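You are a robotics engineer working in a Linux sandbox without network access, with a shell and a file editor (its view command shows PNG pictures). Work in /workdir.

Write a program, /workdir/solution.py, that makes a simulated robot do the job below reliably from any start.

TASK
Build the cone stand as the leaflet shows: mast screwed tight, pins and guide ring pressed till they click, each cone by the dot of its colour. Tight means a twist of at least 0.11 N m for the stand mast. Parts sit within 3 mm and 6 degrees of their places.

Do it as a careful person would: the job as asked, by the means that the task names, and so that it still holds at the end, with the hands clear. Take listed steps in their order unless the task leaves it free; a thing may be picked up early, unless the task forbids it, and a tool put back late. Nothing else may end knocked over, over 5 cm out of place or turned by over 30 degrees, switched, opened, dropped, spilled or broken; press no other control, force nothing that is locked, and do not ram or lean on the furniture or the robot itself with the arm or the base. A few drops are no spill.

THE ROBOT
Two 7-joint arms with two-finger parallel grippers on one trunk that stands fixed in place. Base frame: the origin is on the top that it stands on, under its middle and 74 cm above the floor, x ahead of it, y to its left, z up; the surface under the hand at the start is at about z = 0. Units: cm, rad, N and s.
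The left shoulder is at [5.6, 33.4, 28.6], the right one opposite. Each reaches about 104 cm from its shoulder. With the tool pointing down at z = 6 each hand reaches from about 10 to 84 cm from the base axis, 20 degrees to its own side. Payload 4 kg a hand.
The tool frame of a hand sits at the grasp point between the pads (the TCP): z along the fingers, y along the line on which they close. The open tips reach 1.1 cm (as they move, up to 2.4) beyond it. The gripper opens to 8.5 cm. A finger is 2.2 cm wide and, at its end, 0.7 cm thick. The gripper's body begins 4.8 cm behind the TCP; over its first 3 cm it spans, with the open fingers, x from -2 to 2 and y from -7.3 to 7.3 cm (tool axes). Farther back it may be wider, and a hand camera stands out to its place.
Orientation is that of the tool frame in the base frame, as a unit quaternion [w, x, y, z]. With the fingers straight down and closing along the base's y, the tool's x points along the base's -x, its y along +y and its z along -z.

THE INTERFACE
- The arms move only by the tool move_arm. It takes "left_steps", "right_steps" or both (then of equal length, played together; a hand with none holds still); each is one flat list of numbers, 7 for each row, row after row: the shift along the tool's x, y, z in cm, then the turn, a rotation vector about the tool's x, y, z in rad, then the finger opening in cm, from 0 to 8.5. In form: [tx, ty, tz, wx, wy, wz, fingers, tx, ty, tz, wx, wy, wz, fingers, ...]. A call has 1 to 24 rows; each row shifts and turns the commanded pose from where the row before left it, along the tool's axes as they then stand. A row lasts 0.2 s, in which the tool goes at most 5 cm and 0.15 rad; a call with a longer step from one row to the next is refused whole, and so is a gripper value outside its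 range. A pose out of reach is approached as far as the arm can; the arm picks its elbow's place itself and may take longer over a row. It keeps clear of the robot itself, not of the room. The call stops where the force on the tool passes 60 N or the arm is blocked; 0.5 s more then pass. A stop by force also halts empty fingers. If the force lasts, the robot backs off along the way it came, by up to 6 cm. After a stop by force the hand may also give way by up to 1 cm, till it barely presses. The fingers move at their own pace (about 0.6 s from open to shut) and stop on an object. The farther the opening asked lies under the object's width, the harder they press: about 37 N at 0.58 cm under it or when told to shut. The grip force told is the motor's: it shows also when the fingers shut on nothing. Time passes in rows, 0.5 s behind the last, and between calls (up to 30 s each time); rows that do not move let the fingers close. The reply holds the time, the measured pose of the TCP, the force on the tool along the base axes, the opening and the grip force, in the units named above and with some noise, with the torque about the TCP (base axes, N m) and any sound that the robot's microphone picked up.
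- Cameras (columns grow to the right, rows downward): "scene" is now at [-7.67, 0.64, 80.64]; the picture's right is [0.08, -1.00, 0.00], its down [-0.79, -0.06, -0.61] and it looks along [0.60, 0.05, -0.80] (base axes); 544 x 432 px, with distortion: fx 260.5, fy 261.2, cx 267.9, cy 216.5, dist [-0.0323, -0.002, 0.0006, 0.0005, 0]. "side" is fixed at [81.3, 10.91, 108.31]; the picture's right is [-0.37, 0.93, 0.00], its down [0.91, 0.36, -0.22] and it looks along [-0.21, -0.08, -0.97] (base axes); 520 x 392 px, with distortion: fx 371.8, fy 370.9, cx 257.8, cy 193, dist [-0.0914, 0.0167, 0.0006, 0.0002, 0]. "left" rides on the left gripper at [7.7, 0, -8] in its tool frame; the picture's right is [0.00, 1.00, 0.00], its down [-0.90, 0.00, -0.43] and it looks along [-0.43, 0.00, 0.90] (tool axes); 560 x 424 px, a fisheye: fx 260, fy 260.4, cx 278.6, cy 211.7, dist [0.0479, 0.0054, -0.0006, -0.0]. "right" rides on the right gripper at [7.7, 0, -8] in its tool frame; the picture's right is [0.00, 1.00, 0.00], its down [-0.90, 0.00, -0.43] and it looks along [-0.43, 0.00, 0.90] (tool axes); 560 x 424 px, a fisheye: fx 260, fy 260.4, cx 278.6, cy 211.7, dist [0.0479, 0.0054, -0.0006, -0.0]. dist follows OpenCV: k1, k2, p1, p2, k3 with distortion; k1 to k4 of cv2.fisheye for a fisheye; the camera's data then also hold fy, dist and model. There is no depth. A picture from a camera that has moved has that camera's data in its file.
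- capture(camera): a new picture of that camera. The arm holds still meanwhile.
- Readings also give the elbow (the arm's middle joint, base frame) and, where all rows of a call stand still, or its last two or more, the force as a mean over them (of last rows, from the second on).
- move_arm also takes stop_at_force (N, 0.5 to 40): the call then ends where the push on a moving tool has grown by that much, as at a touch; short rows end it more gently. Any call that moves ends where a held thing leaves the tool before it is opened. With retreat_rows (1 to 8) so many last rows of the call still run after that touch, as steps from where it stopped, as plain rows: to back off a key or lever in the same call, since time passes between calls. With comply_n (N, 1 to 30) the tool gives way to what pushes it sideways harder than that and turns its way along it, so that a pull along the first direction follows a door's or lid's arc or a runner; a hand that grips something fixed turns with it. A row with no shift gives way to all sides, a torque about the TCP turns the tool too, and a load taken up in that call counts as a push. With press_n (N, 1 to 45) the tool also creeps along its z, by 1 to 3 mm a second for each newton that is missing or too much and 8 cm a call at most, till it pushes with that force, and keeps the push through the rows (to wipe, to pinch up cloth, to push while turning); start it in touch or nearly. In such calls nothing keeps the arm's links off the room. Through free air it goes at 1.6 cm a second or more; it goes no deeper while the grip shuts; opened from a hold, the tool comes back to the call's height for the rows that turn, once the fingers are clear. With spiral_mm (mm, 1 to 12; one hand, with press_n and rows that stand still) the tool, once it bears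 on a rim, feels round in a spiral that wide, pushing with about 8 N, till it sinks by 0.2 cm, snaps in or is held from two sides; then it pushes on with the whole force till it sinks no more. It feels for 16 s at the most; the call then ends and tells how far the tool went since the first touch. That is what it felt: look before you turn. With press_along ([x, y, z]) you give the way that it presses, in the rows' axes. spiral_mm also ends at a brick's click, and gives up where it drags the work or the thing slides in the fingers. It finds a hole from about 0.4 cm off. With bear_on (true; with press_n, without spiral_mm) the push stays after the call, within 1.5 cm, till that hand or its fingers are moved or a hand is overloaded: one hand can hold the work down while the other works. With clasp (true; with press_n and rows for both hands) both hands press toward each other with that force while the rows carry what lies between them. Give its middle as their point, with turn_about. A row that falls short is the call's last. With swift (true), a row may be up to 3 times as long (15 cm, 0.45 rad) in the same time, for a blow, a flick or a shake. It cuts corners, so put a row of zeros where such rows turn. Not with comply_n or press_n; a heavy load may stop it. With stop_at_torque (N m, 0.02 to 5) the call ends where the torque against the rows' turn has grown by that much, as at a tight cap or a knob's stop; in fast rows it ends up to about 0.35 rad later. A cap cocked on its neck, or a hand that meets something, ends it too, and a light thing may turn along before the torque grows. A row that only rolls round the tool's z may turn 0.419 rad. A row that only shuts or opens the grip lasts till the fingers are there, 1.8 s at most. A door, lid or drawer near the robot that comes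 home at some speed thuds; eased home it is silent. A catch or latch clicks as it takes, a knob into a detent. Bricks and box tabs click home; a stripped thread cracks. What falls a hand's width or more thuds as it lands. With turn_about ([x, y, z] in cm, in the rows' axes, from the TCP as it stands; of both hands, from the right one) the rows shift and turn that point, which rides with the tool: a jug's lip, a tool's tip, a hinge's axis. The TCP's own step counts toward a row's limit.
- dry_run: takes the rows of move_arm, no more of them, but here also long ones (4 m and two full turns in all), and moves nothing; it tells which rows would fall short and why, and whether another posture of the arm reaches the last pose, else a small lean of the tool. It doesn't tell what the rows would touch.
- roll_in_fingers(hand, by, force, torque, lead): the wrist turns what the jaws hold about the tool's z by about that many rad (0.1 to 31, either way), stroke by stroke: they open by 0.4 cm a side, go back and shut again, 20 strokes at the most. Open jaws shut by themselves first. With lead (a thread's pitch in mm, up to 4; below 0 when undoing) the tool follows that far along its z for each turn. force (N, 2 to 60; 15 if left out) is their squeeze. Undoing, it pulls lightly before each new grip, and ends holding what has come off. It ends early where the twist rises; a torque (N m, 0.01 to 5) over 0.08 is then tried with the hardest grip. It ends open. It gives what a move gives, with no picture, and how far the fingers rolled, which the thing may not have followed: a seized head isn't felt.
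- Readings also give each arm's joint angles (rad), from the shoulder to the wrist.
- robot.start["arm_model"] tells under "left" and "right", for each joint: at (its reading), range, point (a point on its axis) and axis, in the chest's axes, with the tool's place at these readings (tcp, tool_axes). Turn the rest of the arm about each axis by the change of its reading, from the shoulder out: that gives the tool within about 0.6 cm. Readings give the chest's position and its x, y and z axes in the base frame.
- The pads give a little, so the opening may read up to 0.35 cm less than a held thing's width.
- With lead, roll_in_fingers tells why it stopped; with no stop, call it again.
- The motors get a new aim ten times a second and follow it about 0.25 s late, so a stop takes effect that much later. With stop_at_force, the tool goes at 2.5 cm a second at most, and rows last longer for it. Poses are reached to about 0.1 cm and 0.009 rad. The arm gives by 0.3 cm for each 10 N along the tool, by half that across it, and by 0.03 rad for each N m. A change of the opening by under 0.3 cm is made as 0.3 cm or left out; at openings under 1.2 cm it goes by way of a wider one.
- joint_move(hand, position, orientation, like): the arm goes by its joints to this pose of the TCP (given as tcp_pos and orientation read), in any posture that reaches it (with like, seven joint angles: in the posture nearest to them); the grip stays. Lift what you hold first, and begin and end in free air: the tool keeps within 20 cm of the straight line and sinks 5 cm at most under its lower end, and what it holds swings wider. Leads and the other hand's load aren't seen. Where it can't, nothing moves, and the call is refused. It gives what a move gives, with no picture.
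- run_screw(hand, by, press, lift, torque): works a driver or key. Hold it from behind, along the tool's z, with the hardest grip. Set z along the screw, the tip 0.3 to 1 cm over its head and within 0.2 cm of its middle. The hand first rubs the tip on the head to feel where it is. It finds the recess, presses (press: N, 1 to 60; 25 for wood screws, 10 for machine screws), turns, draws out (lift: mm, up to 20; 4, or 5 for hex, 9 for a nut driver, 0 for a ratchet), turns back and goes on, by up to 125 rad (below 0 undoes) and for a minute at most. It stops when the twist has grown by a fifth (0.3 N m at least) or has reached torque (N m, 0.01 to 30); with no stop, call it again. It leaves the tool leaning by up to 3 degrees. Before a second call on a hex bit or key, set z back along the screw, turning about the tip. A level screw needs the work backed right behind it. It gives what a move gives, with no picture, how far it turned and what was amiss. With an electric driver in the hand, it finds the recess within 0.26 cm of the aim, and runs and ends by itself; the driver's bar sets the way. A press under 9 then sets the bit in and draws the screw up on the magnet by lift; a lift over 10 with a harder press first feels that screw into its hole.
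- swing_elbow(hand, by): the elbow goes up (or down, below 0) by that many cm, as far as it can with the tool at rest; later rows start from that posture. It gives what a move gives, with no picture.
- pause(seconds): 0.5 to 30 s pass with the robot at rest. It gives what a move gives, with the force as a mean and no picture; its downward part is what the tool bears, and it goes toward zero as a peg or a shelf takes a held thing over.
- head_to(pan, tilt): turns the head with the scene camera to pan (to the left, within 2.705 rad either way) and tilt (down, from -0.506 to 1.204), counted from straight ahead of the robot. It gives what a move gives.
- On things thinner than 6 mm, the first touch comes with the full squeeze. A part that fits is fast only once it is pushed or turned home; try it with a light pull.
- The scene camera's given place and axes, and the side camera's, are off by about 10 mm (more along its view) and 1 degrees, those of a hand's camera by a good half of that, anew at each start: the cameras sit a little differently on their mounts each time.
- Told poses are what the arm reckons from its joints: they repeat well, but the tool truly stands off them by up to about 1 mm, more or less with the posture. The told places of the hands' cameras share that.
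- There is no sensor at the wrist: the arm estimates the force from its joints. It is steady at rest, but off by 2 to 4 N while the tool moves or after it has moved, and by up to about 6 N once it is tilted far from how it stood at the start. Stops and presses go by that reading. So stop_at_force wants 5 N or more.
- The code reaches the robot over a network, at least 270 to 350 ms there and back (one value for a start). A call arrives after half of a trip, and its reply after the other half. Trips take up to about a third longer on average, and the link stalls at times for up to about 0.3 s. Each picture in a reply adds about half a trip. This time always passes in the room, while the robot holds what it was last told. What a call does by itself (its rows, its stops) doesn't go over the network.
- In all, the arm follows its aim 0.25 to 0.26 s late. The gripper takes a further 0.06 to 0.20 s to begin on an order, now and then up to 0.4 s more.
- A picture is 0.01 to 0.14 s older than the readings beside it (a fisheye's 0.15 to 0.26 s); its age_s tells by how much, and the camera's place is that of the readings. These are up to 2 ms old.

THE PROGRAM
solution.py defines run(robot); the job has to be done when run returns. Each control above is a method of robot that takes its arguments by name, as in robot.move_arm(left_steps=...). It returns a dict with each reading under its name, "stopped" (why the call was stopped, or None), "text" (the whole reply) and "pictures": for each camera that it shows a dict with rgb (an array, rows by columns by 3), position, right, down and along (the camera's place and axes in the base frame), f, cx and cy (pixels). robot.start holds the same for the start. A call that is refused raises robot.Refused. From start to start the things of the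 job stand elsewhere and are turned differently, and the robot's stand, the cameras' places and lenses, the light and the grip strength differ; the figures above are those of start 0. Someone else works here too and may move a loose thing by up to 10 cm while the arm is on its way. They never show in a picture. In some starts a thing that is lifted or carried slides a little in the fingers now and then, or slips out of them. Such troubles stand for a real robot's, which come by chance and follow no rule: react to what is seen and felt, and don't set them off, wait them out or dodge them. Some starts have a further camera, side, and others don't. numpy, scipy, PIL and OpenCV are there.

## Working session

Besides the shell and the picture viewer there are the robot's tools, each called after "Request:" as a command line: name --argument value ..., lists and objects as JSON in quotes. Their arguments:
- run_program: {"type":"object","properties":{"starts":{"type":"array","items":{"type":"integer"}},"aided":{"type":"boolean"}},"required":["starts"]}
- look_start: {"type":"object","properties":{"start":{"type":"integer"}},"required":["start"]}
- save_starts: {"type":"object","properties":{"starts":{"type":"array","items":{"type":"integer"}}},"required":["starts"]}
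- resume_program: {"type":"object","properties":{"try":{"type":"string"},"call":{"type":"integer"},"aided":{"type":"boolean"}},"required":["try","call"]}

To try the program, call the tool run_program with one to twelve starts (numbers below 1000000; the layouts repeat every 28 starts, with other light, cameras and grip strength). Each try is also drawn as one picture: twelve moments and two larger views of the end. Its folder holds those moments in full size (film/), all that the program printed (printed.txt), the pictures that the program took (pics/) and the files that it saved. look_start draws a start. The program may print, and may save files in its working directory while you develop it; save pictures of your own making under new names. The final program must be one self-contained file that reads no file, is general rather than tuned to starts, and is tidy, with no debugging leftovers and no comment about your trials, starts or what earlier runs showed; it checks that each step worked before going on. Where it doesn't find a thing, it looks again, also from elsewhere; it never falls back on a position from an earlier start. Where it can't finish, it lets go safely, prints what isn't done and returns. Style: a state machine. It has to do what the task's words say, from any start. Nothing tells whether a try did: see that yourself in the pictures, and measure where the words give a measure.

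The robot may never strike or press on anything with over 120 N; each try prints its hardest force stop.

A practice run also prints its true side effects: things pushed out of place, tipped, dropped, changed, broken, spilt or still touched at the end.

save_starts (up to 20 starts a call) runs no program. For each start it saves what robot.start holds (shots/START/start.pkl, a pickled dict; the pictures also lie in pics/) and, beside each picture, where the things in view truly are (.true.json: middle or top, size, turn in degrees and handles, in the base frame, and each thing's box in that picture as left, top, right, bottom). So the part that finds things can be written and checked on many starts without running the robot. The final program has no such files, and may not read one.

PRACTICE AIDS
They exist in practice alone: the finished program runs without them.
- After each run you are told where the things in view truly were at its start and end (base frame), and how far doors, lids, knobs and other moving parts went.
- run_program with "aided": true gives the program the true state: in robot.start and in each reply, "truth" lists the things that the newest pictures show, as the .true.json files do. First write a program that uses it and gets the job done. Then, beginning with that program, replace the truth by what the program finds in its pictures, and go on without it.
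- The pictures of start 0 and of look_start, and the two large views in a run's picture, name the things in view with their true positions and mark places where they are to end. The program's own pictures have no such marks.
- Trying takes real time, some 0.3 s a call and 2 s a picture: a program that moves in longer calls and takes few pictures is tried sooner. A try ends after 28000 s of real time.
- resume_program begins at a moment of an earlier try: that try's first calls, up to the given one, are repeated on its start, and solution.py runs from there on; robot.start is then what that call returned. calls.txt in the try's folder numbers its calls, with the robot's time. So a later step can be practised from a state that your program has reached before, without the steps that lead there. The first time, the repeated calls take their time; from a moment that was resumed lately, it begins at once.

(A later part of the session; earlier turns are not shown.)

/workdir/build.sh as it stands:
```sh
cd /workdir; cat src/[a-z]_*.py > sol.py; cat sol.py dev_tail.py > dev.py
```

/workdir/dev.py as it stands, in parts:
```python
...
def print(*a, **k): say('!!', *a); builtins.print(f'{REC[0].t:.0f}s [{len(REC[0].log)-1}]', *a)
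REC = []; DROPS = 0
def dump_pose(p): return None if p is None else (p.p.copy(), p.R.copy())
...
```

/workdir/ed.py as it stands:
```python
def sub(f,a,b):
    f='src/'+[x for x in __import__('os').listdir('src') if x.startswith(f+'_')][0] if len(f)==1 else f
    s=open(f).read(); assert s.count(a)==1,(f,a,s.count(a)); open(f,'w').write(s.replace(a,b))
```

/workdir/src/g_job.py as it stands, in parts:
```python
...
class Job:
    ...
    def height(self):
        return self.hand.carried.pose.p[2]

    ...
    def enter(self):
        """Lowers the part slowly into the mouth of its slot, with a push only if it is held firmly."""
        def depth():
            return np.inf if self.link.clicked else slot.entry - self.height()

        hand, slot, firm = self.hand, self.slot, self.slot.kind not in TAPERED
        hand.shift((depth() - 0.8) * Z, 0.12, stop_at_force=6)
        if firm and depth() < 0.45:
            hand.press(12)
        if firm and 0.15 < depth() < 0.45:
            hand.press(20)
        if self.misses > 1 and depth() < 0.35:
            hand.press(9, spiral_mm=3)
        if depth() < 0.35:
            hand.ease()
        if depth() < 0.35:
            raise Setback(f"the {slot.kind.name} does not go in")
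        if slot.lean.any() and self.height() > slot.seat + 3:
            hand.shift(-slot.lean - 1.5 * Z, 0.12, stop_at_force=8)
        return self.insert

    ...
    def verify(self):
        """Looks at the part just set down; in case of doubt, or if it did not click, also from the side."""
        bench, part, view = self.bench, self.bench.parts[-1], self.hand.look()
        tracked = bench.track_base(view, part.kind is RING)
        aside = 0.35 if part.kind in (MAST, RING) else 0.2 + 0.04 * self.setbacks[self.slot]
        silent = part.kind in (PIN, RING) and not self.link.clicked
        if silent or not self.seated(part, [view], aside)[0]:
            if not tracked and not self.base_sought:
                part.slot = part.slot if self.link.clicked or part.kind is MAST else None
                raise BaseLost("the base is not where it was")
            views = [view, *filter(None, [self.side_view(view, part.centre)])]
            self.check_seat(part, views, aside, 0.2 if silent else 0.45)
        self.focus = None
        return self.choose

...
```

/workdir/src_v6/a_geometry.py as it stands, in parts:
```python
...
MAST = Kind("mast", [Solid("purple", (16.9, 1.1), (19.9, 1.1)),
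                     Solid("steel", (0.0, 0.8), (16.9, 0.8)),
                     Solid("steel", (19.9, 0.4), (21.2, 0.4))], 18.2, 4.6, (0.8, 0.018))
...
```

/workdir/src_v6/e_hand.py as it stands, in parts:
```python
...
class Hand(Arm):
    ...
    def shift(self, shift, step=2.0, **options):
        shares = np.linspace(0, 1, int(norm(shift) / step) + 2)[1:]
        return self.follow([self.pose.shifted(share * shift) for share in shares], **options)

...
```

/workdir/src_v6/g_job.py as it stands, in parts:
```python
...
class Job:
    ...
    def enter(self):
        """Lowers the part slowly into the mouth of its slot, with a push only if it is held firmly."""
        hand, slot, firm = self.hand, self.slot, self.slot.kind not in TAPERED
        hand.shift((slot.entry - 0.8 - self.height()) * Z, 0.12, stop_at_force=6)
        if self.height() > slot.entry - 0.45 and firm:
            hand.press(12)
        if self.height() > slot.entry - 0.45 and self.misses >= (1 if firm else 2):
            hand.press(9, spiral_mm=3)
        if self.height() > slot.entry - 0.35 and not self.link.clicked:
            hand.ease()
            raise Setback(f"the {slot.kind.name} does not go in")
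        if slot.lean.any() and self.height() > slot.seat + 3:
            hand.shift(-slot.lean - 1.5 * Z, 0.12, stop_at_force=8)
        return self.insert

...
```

```bash
cd /workdir; cat > /tmp/e.py <<'EOF'
from ed import sub
sub('g','''        hand.shift((depth() - 0.8) * Z, 0.12, stop_at_force=6)
''','''        hand.shift((slot.entry - 0.8 - self.height()) * Z, 0.12, stop_at_force=6)
''')
sub('g','''                part.slot = part.slot if self.link.clicked or part.kind is MAST else None
                raise BaseLost''','''                fast = self.link.clicked or part.kind is MAST
                part.slot, self.focus = part.slot if fast else None, part.centre * [1, 1, 0]
                raise BaseLost''')
EOF
python3 /tmp/e.py; sh build.sh; export OMP_NUM_THREADS=1 OPENBLAS_NUM_THREADS=1; cat mock.py | head -70; time python3 mock.py 0 8 2>&1 | tail -5
```

```text
"""kinematic mock with vision replaced by the truth: tests planning on the layouts"""
import sys, time, sol as S, numpy as np, tu
from sol import *
FB,FL=find_base,find_leaflet
class Refused(Exception): pass
class Mock:
    offline=True; Refused=Refused
    def __init__(s,d):
        s.start=d; s.state=dict(d); s.pose={h:Pose(d[h+'_tcp_pos'],tu.qR(d[h+'_orientation'])) for h in('left','right')}; s.t=0; s.job=None
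        s.tw={h:-Arm(h).side*d[h+'_joint angles'][6] for h in s.pose}; s.rows=0; s.calls=0
    def read(s,**extra):
        r=dict(s.state); r.update(stopped=None,text='',time_s=s.t)
        for h,p in s.pose.items():
            a=Arm(h); r[h+'_tcp_pos']=p.p.copy(); r[h+'_orientation']=np.roll(Rotation.from_matrix(p.R).as_quat(),1)
            r[h+'_joint angles']=[0,0.5]+[0]*4+[-a.side*s.tw[h]]; r[h+'_elbow']=a.elbow(p.at(-WRIST)[None],0.4)[0]
        r.update(extra); return r
    def move_arm(s,**kw):
        s.calls+=1
        for h in s.pose:
            for row in np.reshape(kw.get(h+'_steps',[]),(-1,7)):
                assert norm(row[:3])<=5 and (norm(row[3:6])<=0.15 or (norm(row[3:5])<1e-3 and abs(row[5])<.41)),row
                s.pose[h]=s.pose[h]@Pose(row[:3],turn(row[3:6])); s.t+=0.2; s.rows+=1
                a=Arm(h); s.tw[h]=a.twist(a.coordinates([s.pose[h]],s.tw[h]))[0]
                j=s.job; hand=[x for x in j.hands if x.name==h][0]
                s.state[h+'_opening']=row[6] if row[6]>0 else (0 if j.hand is not hand and hand.load is None and j.hand.load and j.hand is not j.plan.hand else 1.6 if j.slot.kind is MAST and j.plan.hand is hand else j.slot.kind.grip_width)
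        s.t+=0.8
        stop='as was asked' if kw.get('stop_at_force')==6 else None
        return s.read(stopped=stop,heard='snap' if kw.get('press_n',0)>20 else None)
    def dry_run(s,**kw): return {'text':'ok'}
    def head_to(s,**kw): return s.read()
    def pause(s,**kw): return s.read()
    def roll_in_fingers(s,**kw): return s.read(**{'fingers rolled':1,'stopped':'torque'})
    def capture(s,camera): return {'pictures':{camera:s.start['pictures'][camera]}}
_la=Bench.look_across
def LA(self,aim,first):
    v=_la(self,aim,first); print('across',v and (round(float(np.degrees(np.arccos(unit(v.camera.p-aim)@unit(first.camera.p-aim))))),round(float(np.degrees(np.arccos(unit(v.camera.p-aim)[2])))))); return v
def go(n,verbose):
    d,V,th=tu.start(n); T=[t for t in th if 'base' in t['name']][0]
    base=level_pose([*T['centre'][:2],np.radians(T['yaw'])])
    names={k.name:k for k in KIT}
    parts=[Part(names[p.kind.name],Pose(p.pose.p,p.pose.R)) for p in tu.truth_parts(th)]
    v=V['scene']; b,_=FB(v,50*X,45); v.camera=v.camera.turned(swing(b.p-v.camera.p,base.p-v.camera.p),v.camera.p); leaf=FL(v,b)[0]; leaf=Pose(leaf.p,leaf.R)
    S.find_base=lambda v,*a:(base,1); S.find_leaflet=lambda v,b:(leaf,1); S.fit_base=lambda v,b,p,slack=0:(base,8)
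    S.sight_base=lambda v,b:(b,None); S.base_marks=lambda *a:(HOLES,None); S.fit_mount=lambda v,s,b:(CAMERA_MOUNT,b,[0]); S.dot_colours=lambda v,b:('blue','red','yellow','green')
    S.fit_part=lambda views,kind,pose,*a,**k:(Part(kind,pose),1); S.presence=lambda *a:(2,1)
    Bench.look_across=LA
    def update(self,views):
        if not self.parts: self.parts=parts
    Bench.update=update
    def look(self):
        class Vw: 
            hand=self; tool=self.pose; camera=self.pose@CAMERA_MOUNT; opening=self.opening
            def mask_gripper(s,*a): pass
            def remount(s,m): pass
        return Vw()
    Hand.look=look
    m=Mock(d); job=Job(m); m.job=job
    t=time.time(); log=[]
    ch=Job.choose
    def choose(self):
        r=ch(self)
        if r==self.approach: log.append(f"{self.plan.part.kind.name[:2]}{self.hand.name[0].upper()}{np.degrees(np.pi-self.plan.grasp.tilt):.0f}:{self.plan.cost:.1f}")
        return r
    Job.choose=choose; choose.__name__='choose'
    import io,contextlib
    buf=io.StringIO()
    with contextlib.redirect_stdout(sys.stderr if __import__("os").environ.get("V") else buf): job.run()
    Job.choose=ch
    print(n,len(parts),f'cpu {time.time()-t:.0f} t {m.t:.0f} calls {m.calls}',' '.join(log))
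    for l in buf.getvalue().split('\n'):
     across (65, 67)
     across (83, 65)
     across (79, 66)
     across (70, 70)
     across (51, 66)
real	1m0.800s
user	0m58.977s
sys	0m0.157s
```

```bash
cd /workdir; sed 's/DROPS = 0/DROPS = 4/' dev.py > solution.py
```

```text
(no output)
```

Request:
run_program --starts '[114,117,118,127,128,129,130,131]' --aided true

```text
start 114: the program ran to its end; ended at 640 s after 362 calls; force stops 0; side effects: none; picture: runs/025_start114/film.png
truly, at the start (base frame, cm): cone stand base middle [51.1, -4.7, 1.7], turned 89.0 degrees; cone holder middle [60.8, -44.8, 2.6], turned -86.0 degrees; red rayon cone middle [45.7, -27.4, 5.5], turned -175.0 degrees; cone holder middle [59.6, -36.0, 2.6], turned 2.0 degrees; yellow rayon cone middle [48.7, -45.8, 5.5], turned -65.0 degrees; cone holder middle [62.1, -29.1, 2.6], turned -123.0 degrees; green rayon cone middle [48.6, -19.7, 5.5], turned -77.0 degrees; cone holder middle [57.0, -19.8, 2.6], turned 12.0 degrees; blue rayon cone middle [49.1, -36.5, 5.5], turned 2.0 degrees; spool pin middle [55.6, 36.4, 5.2], turned -8.0 degrees; spool pin middle [51.5, 37.0, 5.2], turned -8.0 degrees; spool pin middle [47.3, 37.6, 5.2], turned -8.0 degrees; spool pin middle [43.2, 38.2, 5.2], turned -8.0 degrees; stand mast middle [59.9, 24.2, 2.1], turned 172.0 degrees; guide ring middle [47.0, 22.5, 1.8], turned -8.0 degrees; stand parts tray middle [51.1, 26.4, 1.0], turned 82.0 degrees
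truly, at the end (base frame, cm): cone stand base middle [51.1, -4.7, 1.7], turned 89.0 degrees; cone holder middle [60.8, -44.8, 2.6], turned -86.0 degrees; red rayon cone middle [45.7, -27.4, 5.5], turned -175.0 degrees; cone holder middle [59.6, -36.0, 2.6], turned 2.0 degrees; yellow rayon cone middle [48.7, -45.8, 5.5], turned -65.0 degrees; cone holder middle [62.1, -29.1, 2.6], turned -123.0 degrees; green rayon cone middle [48.6, -19.7, 5.5], turned -77.0 degrees; cone holder middle [57.0, -19.8, 2.6], turned 12.0 degrees; blue rayon cone middle [49.1, -36.5, 5.5], turned 2.0 degrees; spool pin middle [55.6, 36.4, 5.2], turned -8.0 degrees; spool pin middle [51.5, 37.0, 5.2], turned -8.0 degrees; spool pin middle [47.3, 37.6, 5.2], turned -8.0 degrees; spool pin middle [43.2, 38.2, 5.2], turned -8.0 degrees; stand mast middle [52.9, 4.6, 2.6], turned -154.0 degrees; guide ring middle [47.0, 22.5, 1.8], turned -8.0 degrees; pink daisy t-shirt middle [30.4, -56.3, 3.2], its own corners (two of the hem, then the upper outer ends) [[30.0, -48.4, 0.1], [30.8, -55.6, 0.1], [20.6, -61.2, 0.1], [38.1, -50.8, 0.1]], the middle of its top edge [28.2, -64.7, 0.5], 21% lying open
191s [124] DROP mast at [52.05, 7.06, 20.06]
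195s heard thud, thud in hand_over
195s [125] hand_over: the mast has left the fingers
234s [150] grasp: the left arm was stopped: stopped in row 2 (left hand): the held thing left the tool; the commanded pose is now the measured one
304s [186] grasp: the fingers closed to 0.0 cm, not on the mast
373s [221] grasp: the left arm was stopped: stopped in row 2 (left hand): the held thing left the tool; the commanded pose is now the measured one
443s [258] grasp: the mast has left the fingers
498s [288] grasp: the fingers closed to 0.0 cm, not on the mast
565s [323] grasp: the left arm was stopped: stopped in row 2 (left hand): the held thing left the tool; the commanded pose is now the measured one
635s [360] grasp: the left arm was stopped: stopped in row 2 (left hand): the held thing left the tool; the commanded pose is now the measured one
640s [362] Not done: mast, pin, pin, pin, pin, holder, holder, holder, holder, green cone, blue cone, red cone, yellow cone, guide ring

start 117: the program ran to its end; ended at 1604 s after 917 calls; force stops 0; side effects: none; picture: runs/025_start117/film.png
truly, at the start (base frame, cm): cone stand base middle [49.9, -6.1, 1.7], turned 90.0 degrees; cone holder middle [59.3, -46.4, 2.6], turned -3.0 degrees; red rayon cone middle [45.1, -29.5, 5.5], turned 122.0 degrees; cone holder middle [62.5, -38.9, 2.6], turned 166.0 degrees; yellow rayon cone middle [52.4, -47.5, 5.5], turned 72.0 degrees; cone holder middle [60.1, -31.2, 2.6], turned -3.0 degrees; green rayon cone middle [50.1, -22.8, 5.5], turned -3.0 degrees; cone holder middle [58.2, -23.4, 2.6], turned -93.0 degrees; blue rayon cone middle [46.6, -38.5, 5.5], turned 154.0 degrees; spool pin middle [55.7, 32.3, 5.2], turned -10.0 degrees; spool pin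 middle [51.5, 33.0, 5.2], turned -10.0 degrees; spool pin middle [47.4, 33.7, 5.2], turned -10.0 degrees; spool pin middle [43.2, 34.5, 5.2], turned -10.0 degrees; stand mast middle [59.6, 20.0, 2.1], turned 170.0 degrees; guide ring middle [46.0, 20.3, 1.8], turned -3.0 degrees; stand parts tray middle [50.9, 22.5, 1.0], turned 80.0 degrees
truly, at the end (base frame, cm): cone stand base middle [49.7, -5.9, 1.7], turned 90.0 degrees; cone holder middle [44.6, -10.9, 4.2], turned -78.0 degrees; red rayon cone middle [45.1, -29.5, 5.5], turned 122.0 degrees; cone holder middle [54.7, -10.9, 4.2], turned -90.0 degrees; yellow rayon cone middle [52.4, -47.5, 5.5], turned 72.0 degrees; cone holder middle [55.3, -17.8, 1.7], turned 10.0 degrees; green rayon cone middle [27.9, 30.0, 5.0], turned 24.0 degrees; cone holder middle [54.7, -1.0, 4.2], turned -65.0 degrees; blue rayon cone middle [46.6, -38.5, 5.5], turned 154.0 degrees; spool pin middle [54.7, -0.9, 5.0], turned 5.0 degrees; spool pin middle [44.6, -10.9, 5.0], turned -11.0 degrees; spool pin middle [44.7, -0.9, 5.0], turned 30.0 degrees; spool pin middle [54.6, -10.9, 5.0], turned 36.0 degrees; stand mast middle [49.7, -5.9, 12.9], turned 71.0 degrees; guide ring middle [46.1, 20.1, 1.8], turned -3.0 degrees; pink daisy t-shirt middle [30.4, -61.3, 3.2], its own corners (two of the hem, then the upper outer ends) [[30.0, -53.4, 0.1], [30.8, -60.6, 0.1], [20.6, -66.2, 0.1], [38.1, -55.8, 0.1]], the middle of its top edge [28.2, -69.7, 0.5], 21% lying open
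194s [124] DROP mast at [57.07, 14.97, 12.71]
199s heard thud in hand_over
199s [125] hand_over: the mast has left the fingers
233s [147] grasp: the fingers met something on their way to the mast
546s [256] DROP pin at [53.51, 6.1, 16.88]
552s heard thud in carry
552s [257] carry: the pin has left the fingers
886s [425] examine: the base is not where it was
964s [468] DROP holder at [56.04, -16.55, 14.88]
969s [469] carry: the holder has left the fingers
1193s [591] choose: no holder is found within reach
1258s [645] choose: no holder is found within reach
1326s [699] choose: no holder is found within reach
1395s [753] choose: no holder is found within reach
1462s [807] choose: no holder is found within reach
1530s [861] choose: no holder is found within reach
1598s [915] choose: no holder is found within reach
1604s [917] Not done: holder, yellow cone, green cone, blue cone, red cone, guide ring

start 118: the program ran to its end; ended at 1514 s after 753 calls; force stops 0; side effects: none; picture: runs/025_start118/film.png
truly, at the start (base frame, cm): cone stand base middle [49.0, 7.9, 1.7], turned 96.0 degrees; cone holder middle [55.4, -32.4, 2.6], turned -171.0 degrees; red rayon cone middle [43.3, -16.9, 5.5], turned -113.0 degrees; cone holder middle [57.8, -24.2, 2.6], turned 4.0 degrees; yellow rayon cone middle [48.0, -32.9, 5.5], turned 4.0 degrees; cone holder middle [57.2, -16.6, 2.6], turned 4.0 degrees; green rayon cone middle [48.4, -8.6, 5.5], turned 59.0 degrees; cone holder middle [56.6, -9.0, 2.6], turned 4.0 degrees; blue rayon cone middle [49.9, -24.0, 5.5], turned -76.0 degrees; spool pin middle [54.9, 46.7, 5.2], turned -3.0 degrees; spool pin middle [50.7, 46.9, 5.2], turned -3.0 degrees; spool pin middle [46.5, 47.1, 5.2],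 turned -3.0 degrees; spool pin middle [42.3, 47.3, 5.2], turned -3.0 degrees; stand mast middle [60.3, 35.0, 2.1], turned 177.0 degrees; guide ring middle [46.7, 29.3, 1.8], turned 174.0 degrees; cone stand leaflet middle [20.6, 3.7, 13.3], turned 104.0 degrees
truly, at the end (base frame, cm): cone stand base middle [48.9, 8.0, 1.7], turned 96.0 degrees; cone holder middle [44.4, 2.5, 4.2], turned 120.0 degrees; red rayon cone middle [54.4, 3.6, 7.4], turned -107.0 degrees; cone holder middle [43.4, 12.5, 4.2], turned 71.0 degrees; yellow rayon cone middle [53.5, 13.4, 7.4], turned 103.0 degrees; cone holder middle [54.4, 3.6, 4.2], turned -79.0 degrees; green rayon cone middle [43.4, 12.5, 7.4], turned -145.0 degrees; cone holder middle [53.3, 13.4, 4.2], turned -5.0 degrees; blue rayon cone middle [44.3, 2.5, 7.4], turned 110.0 degrees; spool pin middle [54.4, 3.6, 5.0], turned -118.0 degrees; spool pin middle [53.3, 13.5, 5.0], turned 2.0 degrees; spool pin middle [43.4, 12.5, 5.0], turned 169.0 degrees; spool pin middle [44.4, 2.5, 5.0], turned 145.0 degrees; stand mast middle [48.9, 8.0, 12.9], turned -39.0 degrees; guide ring middle [48.9, 8.0, 23.6], turned -174.0 degrees; pink daisy t-shirt middle [30.4, -46.3, 3.2], its own corners (two of the hem, then the upper outer ends) [[30.0, -38.4, 0.1], [30.8, -45.6, 0.1], [20.6, -51.2, 0.1], [38.1, -40.8, 0.1]], the middle of its top edge [28.2, -54.7, 0.5], 21% lying open
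243s [145] DROP mast at [50.78, 3.45, 24.68]
247s [146] carry: the mast has left the fingers
599s [274] DROP pin at [47.44, 32.02, 10.31]
603s [275] carry: the pin has left the fingers
685s heard snap in insert
835s [391] carry: the pin can't be brought to its place in this grasp
837s [392] carry: the pin can't be brought to its place in this grasp
839s [393] carry: the pin can't be brought to its place in this grasp
841s [394] carry: the pin can't be brought to its place in this grasp
965s [459] DROP holder at [58.74, 6.81, 16.01]
970s [460] carry: the holder has left the fingers
1175s [576] DROP cone at [52.74, -29.96, 18.79]
1180s [577] carry: the yellow cone has left the fingers
1514s [753] The cone stand is built.

start 127: the program ran to its end; ended at 1926 s after 1014 calls; force stops 0; side effects: none; picture: runs/025_start127/film.png
truly, at the start (base frame, cm): cone stand base middle [50.9, -7.7, 1.7], turned -81.0 degrees; cone holder middle [59.5, -47.4, 2.6], turned 0.0 degrees; red rayon cone middle [46.8, -31.5, 5.5], turned -138.0 degrees; cone holder middle [59.5, -39.8, 2.6], turned 0.0 degrees; yellow rayon cone middle [46.4, -48.4, 5.5], turned -25.0 degrees; cone holder middle [59.5, -32.2, 2.6], turned 0.0 degrees; green rayon cone middle [49.0, -24.3, 5.5], turned 0.0 degrees; cone holder middle [59.5, -24.6, 2.6], turned 0.0 degrees; blue rayon cone middle [46.5, -39.4, 5.5], turned -157.0 degrees; spool pin middle [56.3, 32.1, 5.2], turned 1.0 degrees; spool pin middle [52.1, 32.0, 5.2], turned 1.0 degrees; spool pin middle [47.9, 32.0, 5.2], turned 1.0 degrees; spool pin middle [43.7, 31.9, 5.2], turned 1.0 degrees; stand mast middle [62.5, 20.8, 2.1], turned -179.0 degrees; guide ring middle [50.0, 17.0, 1.8], turned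 1.0 degrees; cone tray middle [53.5, -36.0, 0.5], turned 90.0 degrees
truly, at the end (base frame, cm): cone stand base middle [50.8, -7.7, 1.7], turned -81.0 degrees; cone holder middle [45.1, -3.6, 4.2], turned -149.0 degrees; red rayon cone middle [45.1, -3.6, 7.4], turned 52.0 degrees; cone holder middle [56.5, -11.8, 4.2], turned -6.0 degrees; yellow rayon cone middle [46.8, -13.4, 7.4], turned 2.0 degrees; cone holder middle [55.0, -2.0, 4.2], turned 83.0 degrees; green rayon cone middle [56.5, -11.8, 7.4], turned -60.0 degrees; cone holder middle [46.7, -13.4, 4.2], turned -52.0 degrees; blue rayon cone middle [55.0, -2.1, 7.4], turned -54.0 degrees; spool pin middle [46.7, -13.4, 5.0], turned -137.0 degrees; spool pin middle [56.6, -11.8, 5.0], turned 27.0 degrees; spool pin middle [55.0, -2.0, 5.0], turned 100.0 degrees; spool pin middle [45.1, -3.6, 5.0], turned 24.0 degrees; stand mast middle [50.8, -7.7, 12.9], turned -12.0 degrees; guide ring middle [50.8, -7.7, 23.6], turned 9.0 degrees; pink daisy t-shirt middle [30.4, -61.3, 3.2], its own corners (two of the hem, then the upper outer ends) [[30.0, -53.4, 0.1], [30.8, -60.6, 0.1], [20.6, -66.2, 0.1], [38.1, -55.8, 0.1]], the middle of its top edge [28.2, -69.7, 0.5], 21% lying open
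520s [240] DROP pin at [54.97, 0.78, 8.45]
525s [241] carry: the pin has left the fingers
631s [293] enter: the pin does not go in
728s [335] examine: the pin is not in the fingers as it was taken
822s [369] verify: the pin is not home
1054s [498] DROP holder at [57.06, -14.39, 15.45]
1060s heard thud in carry
1060s [499] carry: the holder has left the fingers
1383s [698] choose: no holder is found within reach
1518s [794] DROP cone at [56.61, -11.83, 18.83]
1522s heard thud in align
1522s [795] align: the green cone has left the fingers
1611s heard thud in carry
1611s [848] carry: the yellow cone has left the fingers
1740s [928] DROP ring at [50.43, 0.92, 28.68]
1745s heard thud in carry
1745s [929] carry: the guide ring has left the fingers
1926s [1014] The cone stand is built.

start 128: the program ran to its end; ended at 1390 s after 767 calls; force stops 0; side effects: none; picture: runs/025_start128/film.png
truly, at the start (base frame, cm): cone stand base middle [60.1, 3.2, 1.7], turned -162.0 degrees; cone holder middle [59.5, -37.4, 2.6], turned 0.0 degrees; red rayon cone middle [49.0, -22.1, 5.5], turned 0.0 degrees; cone holder middle [57.6, -30.6, 2.6], turned -158.0 degrees; yellow rayon cone middle [45.8, -37.6, 5.5], turned 59.0 degrees; cone holder middle [55.8, -22.6, 2.6], turned 179.0 degrees; green rayon cone middle [50.3, -12.9, 5.5], turned 88.0 degrees; cone holder middle [59.5, -14.6, 2.6], turned 0.0 degrees; blue rayon cone middle [45.9, -29.0, 5.5], turned -97.0 degrees; spool pin middle [55.2, 43.1, 5.2], turned -3.0 degrees; spool pin middle [51.0, 43.3, 5.2], turned -3.0 degrees; spool pin middle [46.8, 43.6, 5.2], turned -3.0 degrees; spool pin middle [42.6, 43.8, 5.2], turned -3.0 degrees; stand mast middle [60.6, 31.3, 2.1],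 turned 177.0 degrees; guide ring middle [47.9, 28.5, 1.8], turned -3.0 degrees; stand parts tray middle [51.6, 32.8, 1.0], turned 87.0 degrees
truly, at the end (base frame, cm): cone stand base middle [59.7, 3.5, 1.7], turned -162.0 degrees; cone holder middle [59.5, -37.4, 2.6], turned 0.0 degrees; red rayon cone middle [49.0, -22.1, 5.5], turned 0.0 degrees; cone holder middle [57.2, -30.9, 2.6], turned -163.0 degrees; yellow rayon cone middle [45.8, -37.6, 5.5], turned 59.0 degrees; cone holder middle [55.8, -22.6, 2.6], turned 179.0 degrees; green rayon cone middle [50.3, -12.9, 5.5], turned 88.0 degrees; cone holder middle [61.5, -31.3, 2.6], turned 119.0 degrees; blue rayon cone middle [45.9, -29.0, 5.5], turned -97.0 degrees; spool pin middle [65.9, 0.3, 5.0], turned -133.0 degrees; spool pin middle [64.1, 7.1, 2.4], turned 8.0 degrees; spool pin middle [53.4, 6.7, 5.0], turned -88.0 degrees; spool pin middle [56.4, -2.8, 5.0], turned -76.0 degrees; stand mast middle [59.7, 3.5, 12.9], turned 142.0 degrees; guide ring middle [47.9, 28.5, 1.8], turned -3.0 degrees; pink daisy t-shirt middle [30.4, -51.3, 3.2], its own corners (two of the hem, then the upper outer ends) [[30.0, -43.4, 0.1], [30.8, -50.6, 0.1], [20.6, -56.2, 0.1], [38.1, -45.8, 0.1]], the middle of its top edge [28.2, -59.7, 0.5], 21% lying open
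235s [147] DROP mast at [57.74, 2.3, 24.61]
240s [148] carry: the mast has left the fingers
585s [271] DROP pin at [65.33, 8.15, 17.34]
592s heard thud in carry
592s [272] carry: the pin has left the fingers
825s [383] choose: no pin is found within reach
912s [441] choose: no pin is found within reach
989s [495] choose: no pin is found within reach
1065s [549] choose: no pin is found within reach
1141s [603] choose: no pin is found within reach
1220s [657] choose: no pin is found within reach
1294s [711] choose: no pin is found within reach
1371s [765] choose: no pin is found within reach
1390s [767] Not done: pin, holder, holder, holder, holder, red cone, yellow cone, green cone, blue cone, guide ring

start 129: the program ran to its end; ended at 1551 s after 783 calls; force stops 0; side effects: none; picture: runs/025_start129/film.png
truly, at the start (base frame, cm): cone stand base middle [49.7, -1.9, 1.7], turned 44.0 degrees; cone holder middle [22.8, -33.8, 2.6], turned 65.0 degrees; red rayon cone middle [25.8, -14.2, 5.5], turned -46.0 degrees; cone holder middle [27.6, -27.1, 2.6], turned -46.0 degrees; yellow rayon cone middle [11.9, -22.6, 5.5], turned 27.0 degrees; cone holder middle [33.0, -21.8, 2.6], turned -46.0 degrees; green rayon cone middle [30.6, -9.2, 5.5], turned 14.0 degrees; cone holder middle [38.5, -16.5, 2.6], turned -46.0 degrees; blue rayon cone middle [21.3, -19.8, 5.5], turned -151.0 degrees; spool pin middle [76.8, 25.7, 5.2], turned -42.0 degrees; spool pin middle [73.7, 28.5, 5.2], turned -42.0 degrees; spool pin middle [70.6, 31.4, 5.2], turned -42.0 degrees; spool pin middle [67.5, 34.2, 5.2], turned -42.0 degrees; stand mast middle [73.7, 13.2, 2.1], turned 138.0 degrees; guide ring middle [60.0, 19.2, 1.8], turned -174.0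 degrees; cone tray middle [26.1, -20.1, 0.5], turned 44.0 degrees
truly, at the end (base frame, cm): cone stand base middle [49.5, -1.8, 1.7], turned 44.0 degrees; cone holder middle [42.5, -1.7, 4.2], turned -176.0 degrees; red rayon cone middle [49.4, -8.7, 7.4], turned -47.0 degrees; cone holder middle [49.7, 5.2, 4.2], turned 65.0 degrees; yellow rayon cone middle [56.6, -2.0, 7.4], turned -64.0 degrees; cone holder middle [49.4, -8.8, 4.2], turned -70.0 degrees; green rayon cone middle [49.6, 5.3, 7.4], turned -152.0 degrees; cone holder middle [56.6, -2.0, 4.2], turned -119.0 degrees; blue rayon cone middle [42.6, -1.7, 7.4], turned -122.0 degrees; spool pin middle [49.7, 5.3, 5.0], turned -7.0 degrees; spool pin middle [49.4, -8.9, 5.0], turned 59.0 degrees; spool pin middle [56.6, -1.9, 5.0], turned 48.0 degrees; spool pin middle [42.5, -1.6, 5.0], turned 104.0 degrees; stand mast middle [49.5, -1.8, 12.9], turned 32.0 degrees; guide ring middle [49.5, -1.8, 23.6], turned -135.0 degrees
196s [126] DROP mast at [58.12, 8.92, 16.72]
203s [127] hand_over: the mast has left the fingers
502s [231] approach: the pin is not where it was
543s [257] DROP pin at [65.29, 27.33, 11.04]
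547s [258] carry: the pin has left the fingers
760s heard snap in insert
916s [451] DROP holder at [56.58, -1.92, 14.38]
920s [452] align: the holder has left the fingers
1161s [577] DROP cone at [42.51, -11.4, 25.1]
1168s heard thud in carry
1168s [578] carry: the yellow cone has left the fingers
1444s [720] carry: the guide ring has left the fingers
1551s [783] The cone stand is built.

start 130: the program ran to its end; ended at 1281 s after 633 calls; force stops 0; side effects: none; picture: runs/025_start130/film.png
truly, at the start (base frame, cm): cone stand base middle [52.2, 2.8, 1.7], turned 84.0 degrees; cone holder middle [59.1, -36.3, 2.6], turned -1.0 degrees; red rayon cone middle [44.7, -21.8, 5.5], turned 59.0 degrees; cone holder middle [51.8, -21.4, 2.6], turned -175.0 degrees; yellow rayon cone middle [46.0, -36.7, 5.5], turned -138.0 degrees; cone holder middle [61.7, -22.2, 2.6], turned -175.0 degrees; green rayon cone middle [52.3, -12.5, 5.5], turned -144.0 degrees; cone holder middle [59.4, -13.5, 2.6], turned -1.0 degrees; blue rayon cone middle [59.6, -29.1, 5.5], turned -85.0 degrees; spool pin middle [57.8, 42.2, 5.2], turned 1.0 degrees; spool pin middle [53.6, 42.2, 5.2], turned 1.0 degrees; spool pin middle [49.4, 42.1, 5.2], turned 1.0 degrees; spool pin middle [45.2, 42.1, 5.2], turned 1.0 degrees; stand mast middle [63.9, 30.9, 2.1], turned 1.0 degrees; guide ring middle [49.6, 24.3, 1.8], turned 98.0 degrees; cone tray middle [53.2, -24.8, 0.5], turned 89.0 degrees
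truly, at the end (base frame, cm): cone stand base middle [52.1, 2.8, 1.7], turned 84.0 degrees; cone holder middle [57.7, 7.2, 4.2], turned -81.0 degrees; red rayon cone middle [56.5, -2.8, 7.4], turned 129.0 degrees; cone holder middle [46.7, -1.7, 4.2], turned 59.0 degrees; yellow rayon cone middle [57.7, 7.2, 7.4], turned -47.0 degrees; cone holder middle [56.5, -2.7, 4.2], turned 134.0 degrees; green rayon cone middle [47.5, 8.2, 7.4], turned 14.0 degrees; cone holder middle [47.6, 8.2, 4.2], turned 62.0 degrees; blue rayon cone middle [46.6, -1.6, 7.4], turned -2.0 degrees; spool pin middle [47.7, 8.3, 5.0], turned 174.0 degrees; spool pin middle [56.6, -2.7, 5.0], turned -5.0 degrees; spool pin middle [57.6, 7.2, 5.0], turned -5.0 degrees; spool pin middle [46.7, -1.7, 5.0], turned 24.0 degrees; stand mast middle [52.1, 2.8, 12.9], turned -9.0 degrees; guide ring middle [52.1, 2.8, 23.6], turned -6.0 degrees; pink daisy t-shirt middle [30.4, -51.3, 3.2], its own corners (two of the hem, then the upper outer ends) [[30.0, -43.4, 0.1], [30.8, -50.6, 0.1], [20.6, -56.2, 0.1], [38.1, -45.8, 0.1]], the middle of its top edge [28.2, -59.7, 0.5], 21% lying open
465s [208] DROP pin at [53.22, 19.83, 9.33]
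470s [209] carry: the pin has left the fingers
785s [368] carry: move_arm was refused: steps must be a list of 7 to 168 entries
987s [477] DROP cone at [57.72, 7.18, 18.77]
992s heard thud in align
992s [478] align: the yellow cone has left the fingers
1280s [633] The cone stand is built.

start 131: the program ran to its end; ended at 1273 s after 638 calls; force stops 0; side effects: none; picture: runs/025_start131/film.png
truly, at the start (base frame, cm): cone stand base middle [51.6, 2.4, 1.7], turned 89.0 degrees; cone holder middle [59.5, -37.4, 2.6], turned 0.0 degrees; red rayon cone middle [49.0, -22.1, 5.5], turned 0.0 degrees; cone holder middle [62.9, -30.0, 2.6], turned 71.0 degrees; yellow rayon cone middle [51.4, -37.1, 5.5], turned 51.0 degrees; cone holder middle [59.5, -22.2, 2.6], turned 0.0 degrees; green rayon cone middle [49.0, -14.3, 5.5], turned 0.0 degrees; cone holder middle [57.1, -16.3, 2.6], turned -87.0 degrees; blue rayon cone middle [49.0, -29.9, 5.5], turned 0.0 degrees; spool pin middle [58.4, 42.4, 5.2], turned 1.0 degrees; spool pin middle [54.2, 42.3, 5.2], turned 1.0 degrees; spool pin middle [50.0, 42.2, 5.2], turned 1.0 degrees; spool pin middle [45.8, 42.1, 5.2], turned 1.0 degrees; stand mast middle [64.7, 31.1, 2.1], turned -179.0 degrees; guide ring middle [50.8, 24.8, 1.8], turned -55.0 degrees; stand parts tray middle [55.6, 31.8, 1.0], turned 91.0 degrees
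truly, at the end (base frame, cm): cone stand base middle [51.3, 2.7, 1.7], turned 89.0 degrees; cone holder middle [46.1, -2.3, 4.2], turned -77.0 degrees; red rayon cone middle [56.2, -2.4, 7.4], turned -1.0 degrees; cone holder middle [56.3, 7.5, 4.2], turned -113.0 degrees; yellow rayon cone middle [56.3, 7.4, 7.4], turned 125.0 degrees; cone holder middle [56.2, -2.4, 4.2], turned 44.0 degrees; green rayon cone middle [46.4, 7.6, 7.4], turned 164.0 degrees; cone holder middle [46.3, 7.7, 4.2], turned -14.0 degrees; blue rayon cone middle [46.2, -2.2, 7.4], turned 89.0 degrees; spool pin middle [46.2, -2.3, 5.0], turned 2.0 degrees; spool pin middle [46.4, 7.7, 5.0], turned 90.0 degrees; spool pin middle [56.2, -2.4, 5.0], turned -90.0 degrees; spool pin middle [56.4, 7.6, 5.0], turned 3.0 degrees; stand mast middle [51.3, 2.7, 12.9], turned -11.0 degrees; guide ring middle [51.3, 2.7, 23.6], turned -91.0 degrees; pink daisy t-shirt middle [30.4, -51.3, 3.2], its own corners (two of the hem, then the upper outer ends) [[30.0, -43.4, 0.1], [30.8, -50.6, 0.1], [20.6, -56.2, 0.1], [38.1, -45.8, 0.1]], the middle of its top edge [28.2, -59.7, 0.5], 21% lying open
196s [126] hand_over: move_arm was refused: steps must be a list of 7 to 168 entries
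484s [221] DROP pin at [56.76, 7.34, 6.88]
488s [222] align: the left arm was stopped: dropped on purpose
715s heard snap in insert
746s [351] carry: move_arm was refused: steps must be a list of 7 to 168 entries
956s [463] DROP cone at [56.33, 7.63, 18.8]
959s [464] align: the yellow cone has left the fingers
1273s [638] The cone stand is built.
```

```bash
cd /workdir; sed -i 's/8 if kind == .ring. else 20/8 if kind == "ring" else 17/' dev_tail.py; sed -n '8,75p' runs/025_start114/dev.txt | cut -c1-230; cat t26.py
```

```text
DROPS [np.str_('holder'), np.str_('pin'), np.str_('cone'), np.str_('mast')]
!! DROP mast at [52.05, 7.06, 20.06]
      [125]   dropped on purpose thud, thud 
   195s [125] cpu  0.0 hand_over op 0.0 in hand [-10.24, -0.01, 1.51] axis [1.0, 0.001, 0.0] base [51.11, -4.69, 0.0] 89.1
!! hand_over: the mast has left the fingers
   195s [125] cpu  0.0 recover 
   215s [141] cpu  2.6 survey 14: red  [45.7, -27.4, 5.5] | yell [48.7, -45.8, 5.6] | gree [48.6, -19.6, 5.6] | blue [49.1, -36.5, 5.5] | guid [47.0, 22.5, 1.8] | pin [55.6, 36.4, 5.2] | pin [43.2, 38.3, 5.2] | pin [47.3, 37.7, 5.
   215s [141] cpu  0.2 choose mast at [53.2, 4.66, 2.81] left cost 2.0 lean 113 -> [51.11, -4.69, 2.3]
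      fit_resting mast x1 share 0.93  moved [0.18, -0.0, -0.0] [-0.0, -0.0, -0.8] ERR [0.03, -0.07, 0.21] tilt 90/87 was ERR [-0.0, -0.04, 0.21] 
   226s [146] cpu  0.3 approach [53.23, 4.63, 2.81]
      [150]   stopped in row 2 (left hand): the held thing left the tool; the commanded pose is now the measured one  
   234s [150] cpu  0.0 grasp 
!! grasp: the left arm was stopped: stopped in row 2 (left hand): the held thing left the tool; the commanded pose is now the measured one
   237s [151] cpu  0.0 recover 
   278s [174] cpu  2.7 survey 14: red  [45.6, -27.5, 5.5] | yell [48.7, -45.8, 5.6] | gree [48.6, -19.7, 5.6] | blue [49.0, -36.6, 5.5] | guid [47.0, 22.5, 1.8] | pin [55.6, 36.4, 5.1] | pin [43.1, 38.3, 5.2] | pin [47.3, 37.7, 5.
   278s [174] cpu  0.2 choose mast at [53.37, 4.66, 2.97] left cost 1.9 lean 101 -> [51.11, -4.69, 2.3]
      fit_resting mast x1 share 0.89  moved [-0.21, -0.02, -0.0] [-0.0, -0.0, 0.6] ERR [0.08, -0.04, 0.37] tilt 90/87 was ERR [0.17, -0.04, 0.37] 
   295s [181] cpu  0.3 approach [53.28, 4.66, 2.97]
   304s [186] cpu  0.0 grasp 
!! grasp: the fingers closed to 0.0 cm, not on the mast
   307s [187] cpu  0.0 recover 
   348s [210] cpu  2.8 survey 14: red  [45.6, -27.5, 5.5] | yell [48.7, -45.8, 5.6] | gree [48.6, -19.7, 5.6] | blue [49.0, -36.6, 5.4] | guid [47.0, 22.5, 1.8] | pin [55.6, 36.4, 5.2] | pin [43.1, 38.3, 5.2] | pin [47.3, 37.6, 5.
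   348s [210] cpu  0.2 choose mast at [53.08, 4.58, 2.79] left cost 1.8 lean 101 -> [51.11, -4.69, 2.3]
      fit_resting mast x1 share 0.86  moved [0.31, 0.09, -0.0] [-0.0, -0.0, -1.3] ERR [0.07, -0.08, 0.19] tilt 90/87 was ERR [-0.02, -0.12, 0.19] 
   364s [217] cpu  0.3 approach [53.17, 4.62, 2.79]
      [221]   stopped in row 2 (left hand): the held thing left the tool; the commanded pose is now the measured one  
   373s [221] cpu  0.0 grasp 
!! grasp: the left arm was stopped: stopped in row 2 (left hand): the held thing left the tool; the commanded pose is now the measured one
   376s [222] cpu  0.0 recover 
   416s [245] cpu  2.8 survey 14: red  [45.6, -27.6, 5.4] | yell [48.7, -45.8, 5.6] | gree [48.6, -19.7, 5.6] | blue [48.9, -36.9, 5.2] | guid [47.0, 22.5, 1.8] | pin [55.6, 36.4, 5.1] | pin [43.2, 38.3, 5.2] | pin [47.3, 37.6, 5.
   416s [245] cpu  0.2 choose mast at [53.21, 4.64, 2.96] left cost 1.7 lean 113 -> [51.11, -4.69, 2.3]
      fit_resting mast x1 share 0.93  moved [-0.22, -0.06, -0.0] [-0.0, -0.0, 0.6] ERR [0.11, 0.01, 0.35] tilt 90/87 was ERR [0.21, 0.04, 0.36] 
   433s [252] cpu  0.3 approach [53.11, 4.61, 2.95]
      [258]   stopped in row 3 (left hand): the held thing left the tool; the commanded pose is now the measured one  
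   443s [258] cpu  0.0 grasp op 0.0 in hand [-10.12, -0.01, -1.77] axis [0.921, 0.001, 0.389] base [51.11, -4.69, 0.0] 89.1
!! grasp: the mast has left the fingers
   446s [259] cpu  0.0 recover 
   478s [279] cpu  3.5 survey 14: red  [45.6, -27.6, 5.5] | yell [48.7, -45.8, 5.6] | gree [48.6, -19.7, 5.6] | blue [48.9, -36.9, 5.3] | guid [47.0, 22.5, 1.8] | pin [55.6, 36.4, 5.1] | pin [43.1, 38.3, 5.2] | pin [47.3, 37.6, 5.
   478s [279] cpu  0.2 choose mast at [52.87, 4.53, 2.74] left cost 1.8 lean 101 -> [51.11, -4.69, 2.3]
      fit_resting mast x1 share 0.89  moved [-0.01, -0.02, -0.0] [-0.0, -0.0, 0.0] ERR [0.07, -0.09, 0.14] tilt 90/87 was ERR [0.07, -0.07, 0.14] 
   489s [283] cpu  0.3 approach [52.87, 4.51, 2.74]
   498s [288] cpu  0.0 grasp 
!! grasp: the fingers closed to 0.0 cm, not on the mast
   501s [289] cpu  0.0 recover 
   541s [312] cpu  2.9 survey 14: red  [45.6, -27.6, 5.4] | yell [48.7, -45.8, 5.6] | gree [48.6, -19.7, 5.6] | blue [48.9, -36.9, 5.3] | guid [47.0, 22.5, 1.8] | pin [55.6, 36.4, 5.2] | pin [43.2, 38.3, 5.2] | pin [47.3, 37.6, 5.
   541s [312] cpu  0.2 choose mast at [52.7, 4.47, 2.93] left cost 1.8 lean 101 -> [51.11, -4.69, 2.3]
      fit_resting mast x1 share 0.85  moved [-0.19, -0.09, -0.0] [-0.0, -0.0, 0.7] ERR [0.02, 0.01, 0.33] tilt 90/87 was ERR [0.1, 0.07, 0.33] 
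   557s [319] cpu  0.3 approach [52.62, 4.41, 2.93]
      [323]   stopped in row 2 (left hand): the held thing left the tool; the commanded pose is now the measured one  
   565s [323] cpu  0.0 grasp 
!! grasp: the left arm was stopped: stopped in row 2 (left hand): the held thing left the tool; the commanded pose is now the measured one
   568s [324] cpu  0.0 recover 
   608s [347] cpu  2.7 survey 14: red  [45.6, -27.6, 5.5] | yell [48.7, -45.8, 5.6] | gree [48.6, -19.7, 5.6] | blue [48.9, -36.9, 5.3] | guid [47.0, 22.5, 1.8] | pin [55.6, 36.3, 5.1] | pin [43.2, 38.2, 5.2] | pin [47.3, 37.6, 5.
   608s [347] cpu  0.2 choose mast at [52.89, 4.55, 2.98] left cost 1.7 lean 113 -> [51.11, -4.69, 2.3]
      fit_resting mast x1 share 0.93  moved [-0.19, -0.06, -0.0] [-0.0, -0.0, 0.6] ERR [0.1, 0.03, 0.38] tilt 90/87 was ERR [0.19, 0.05, 0.38] 
   624s [354] cpu  0.3 approach [52.8, 4.53, 2.98]
      [360]   stopped in row 2 (left hand): the held thing left the tool; the commanded pose is now the measured one  
   635s [360] cpu  0.0 grasp 
!! grasp: the left arm was stopped: stopped in row 2 (left hand): the held thing left the tool; the commanded pose is now the measured one
!! Not done: mast, pin, pin, pin, pin, holder, holder, holder, holder, green cone, blue cone, red cone, yellow cone, guide ring
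   640s [362] cpu  0.0 give_up 
from tu import *
run=sys.argv[1]; ks=list(map(int,sys.argv[2:]))
log,vs=replay(run); ims=[]
for v in vs:
    if v.k in ks:
        loads=[Part(KINDS[h['load'][0]],Pose(*h['tool'])@Pose(*h['load'][1])) for h in v.bel['hands'].values() if h['load']]
        near=[p for p in v.parts if norm((p.centre-v.base.p)[:2])<13 or not loads]
        ims.append(draw(v,loads+near,sc=1.5 if 0 else 2,mask=False)[100:750,200:920])
save(ims,2)
```

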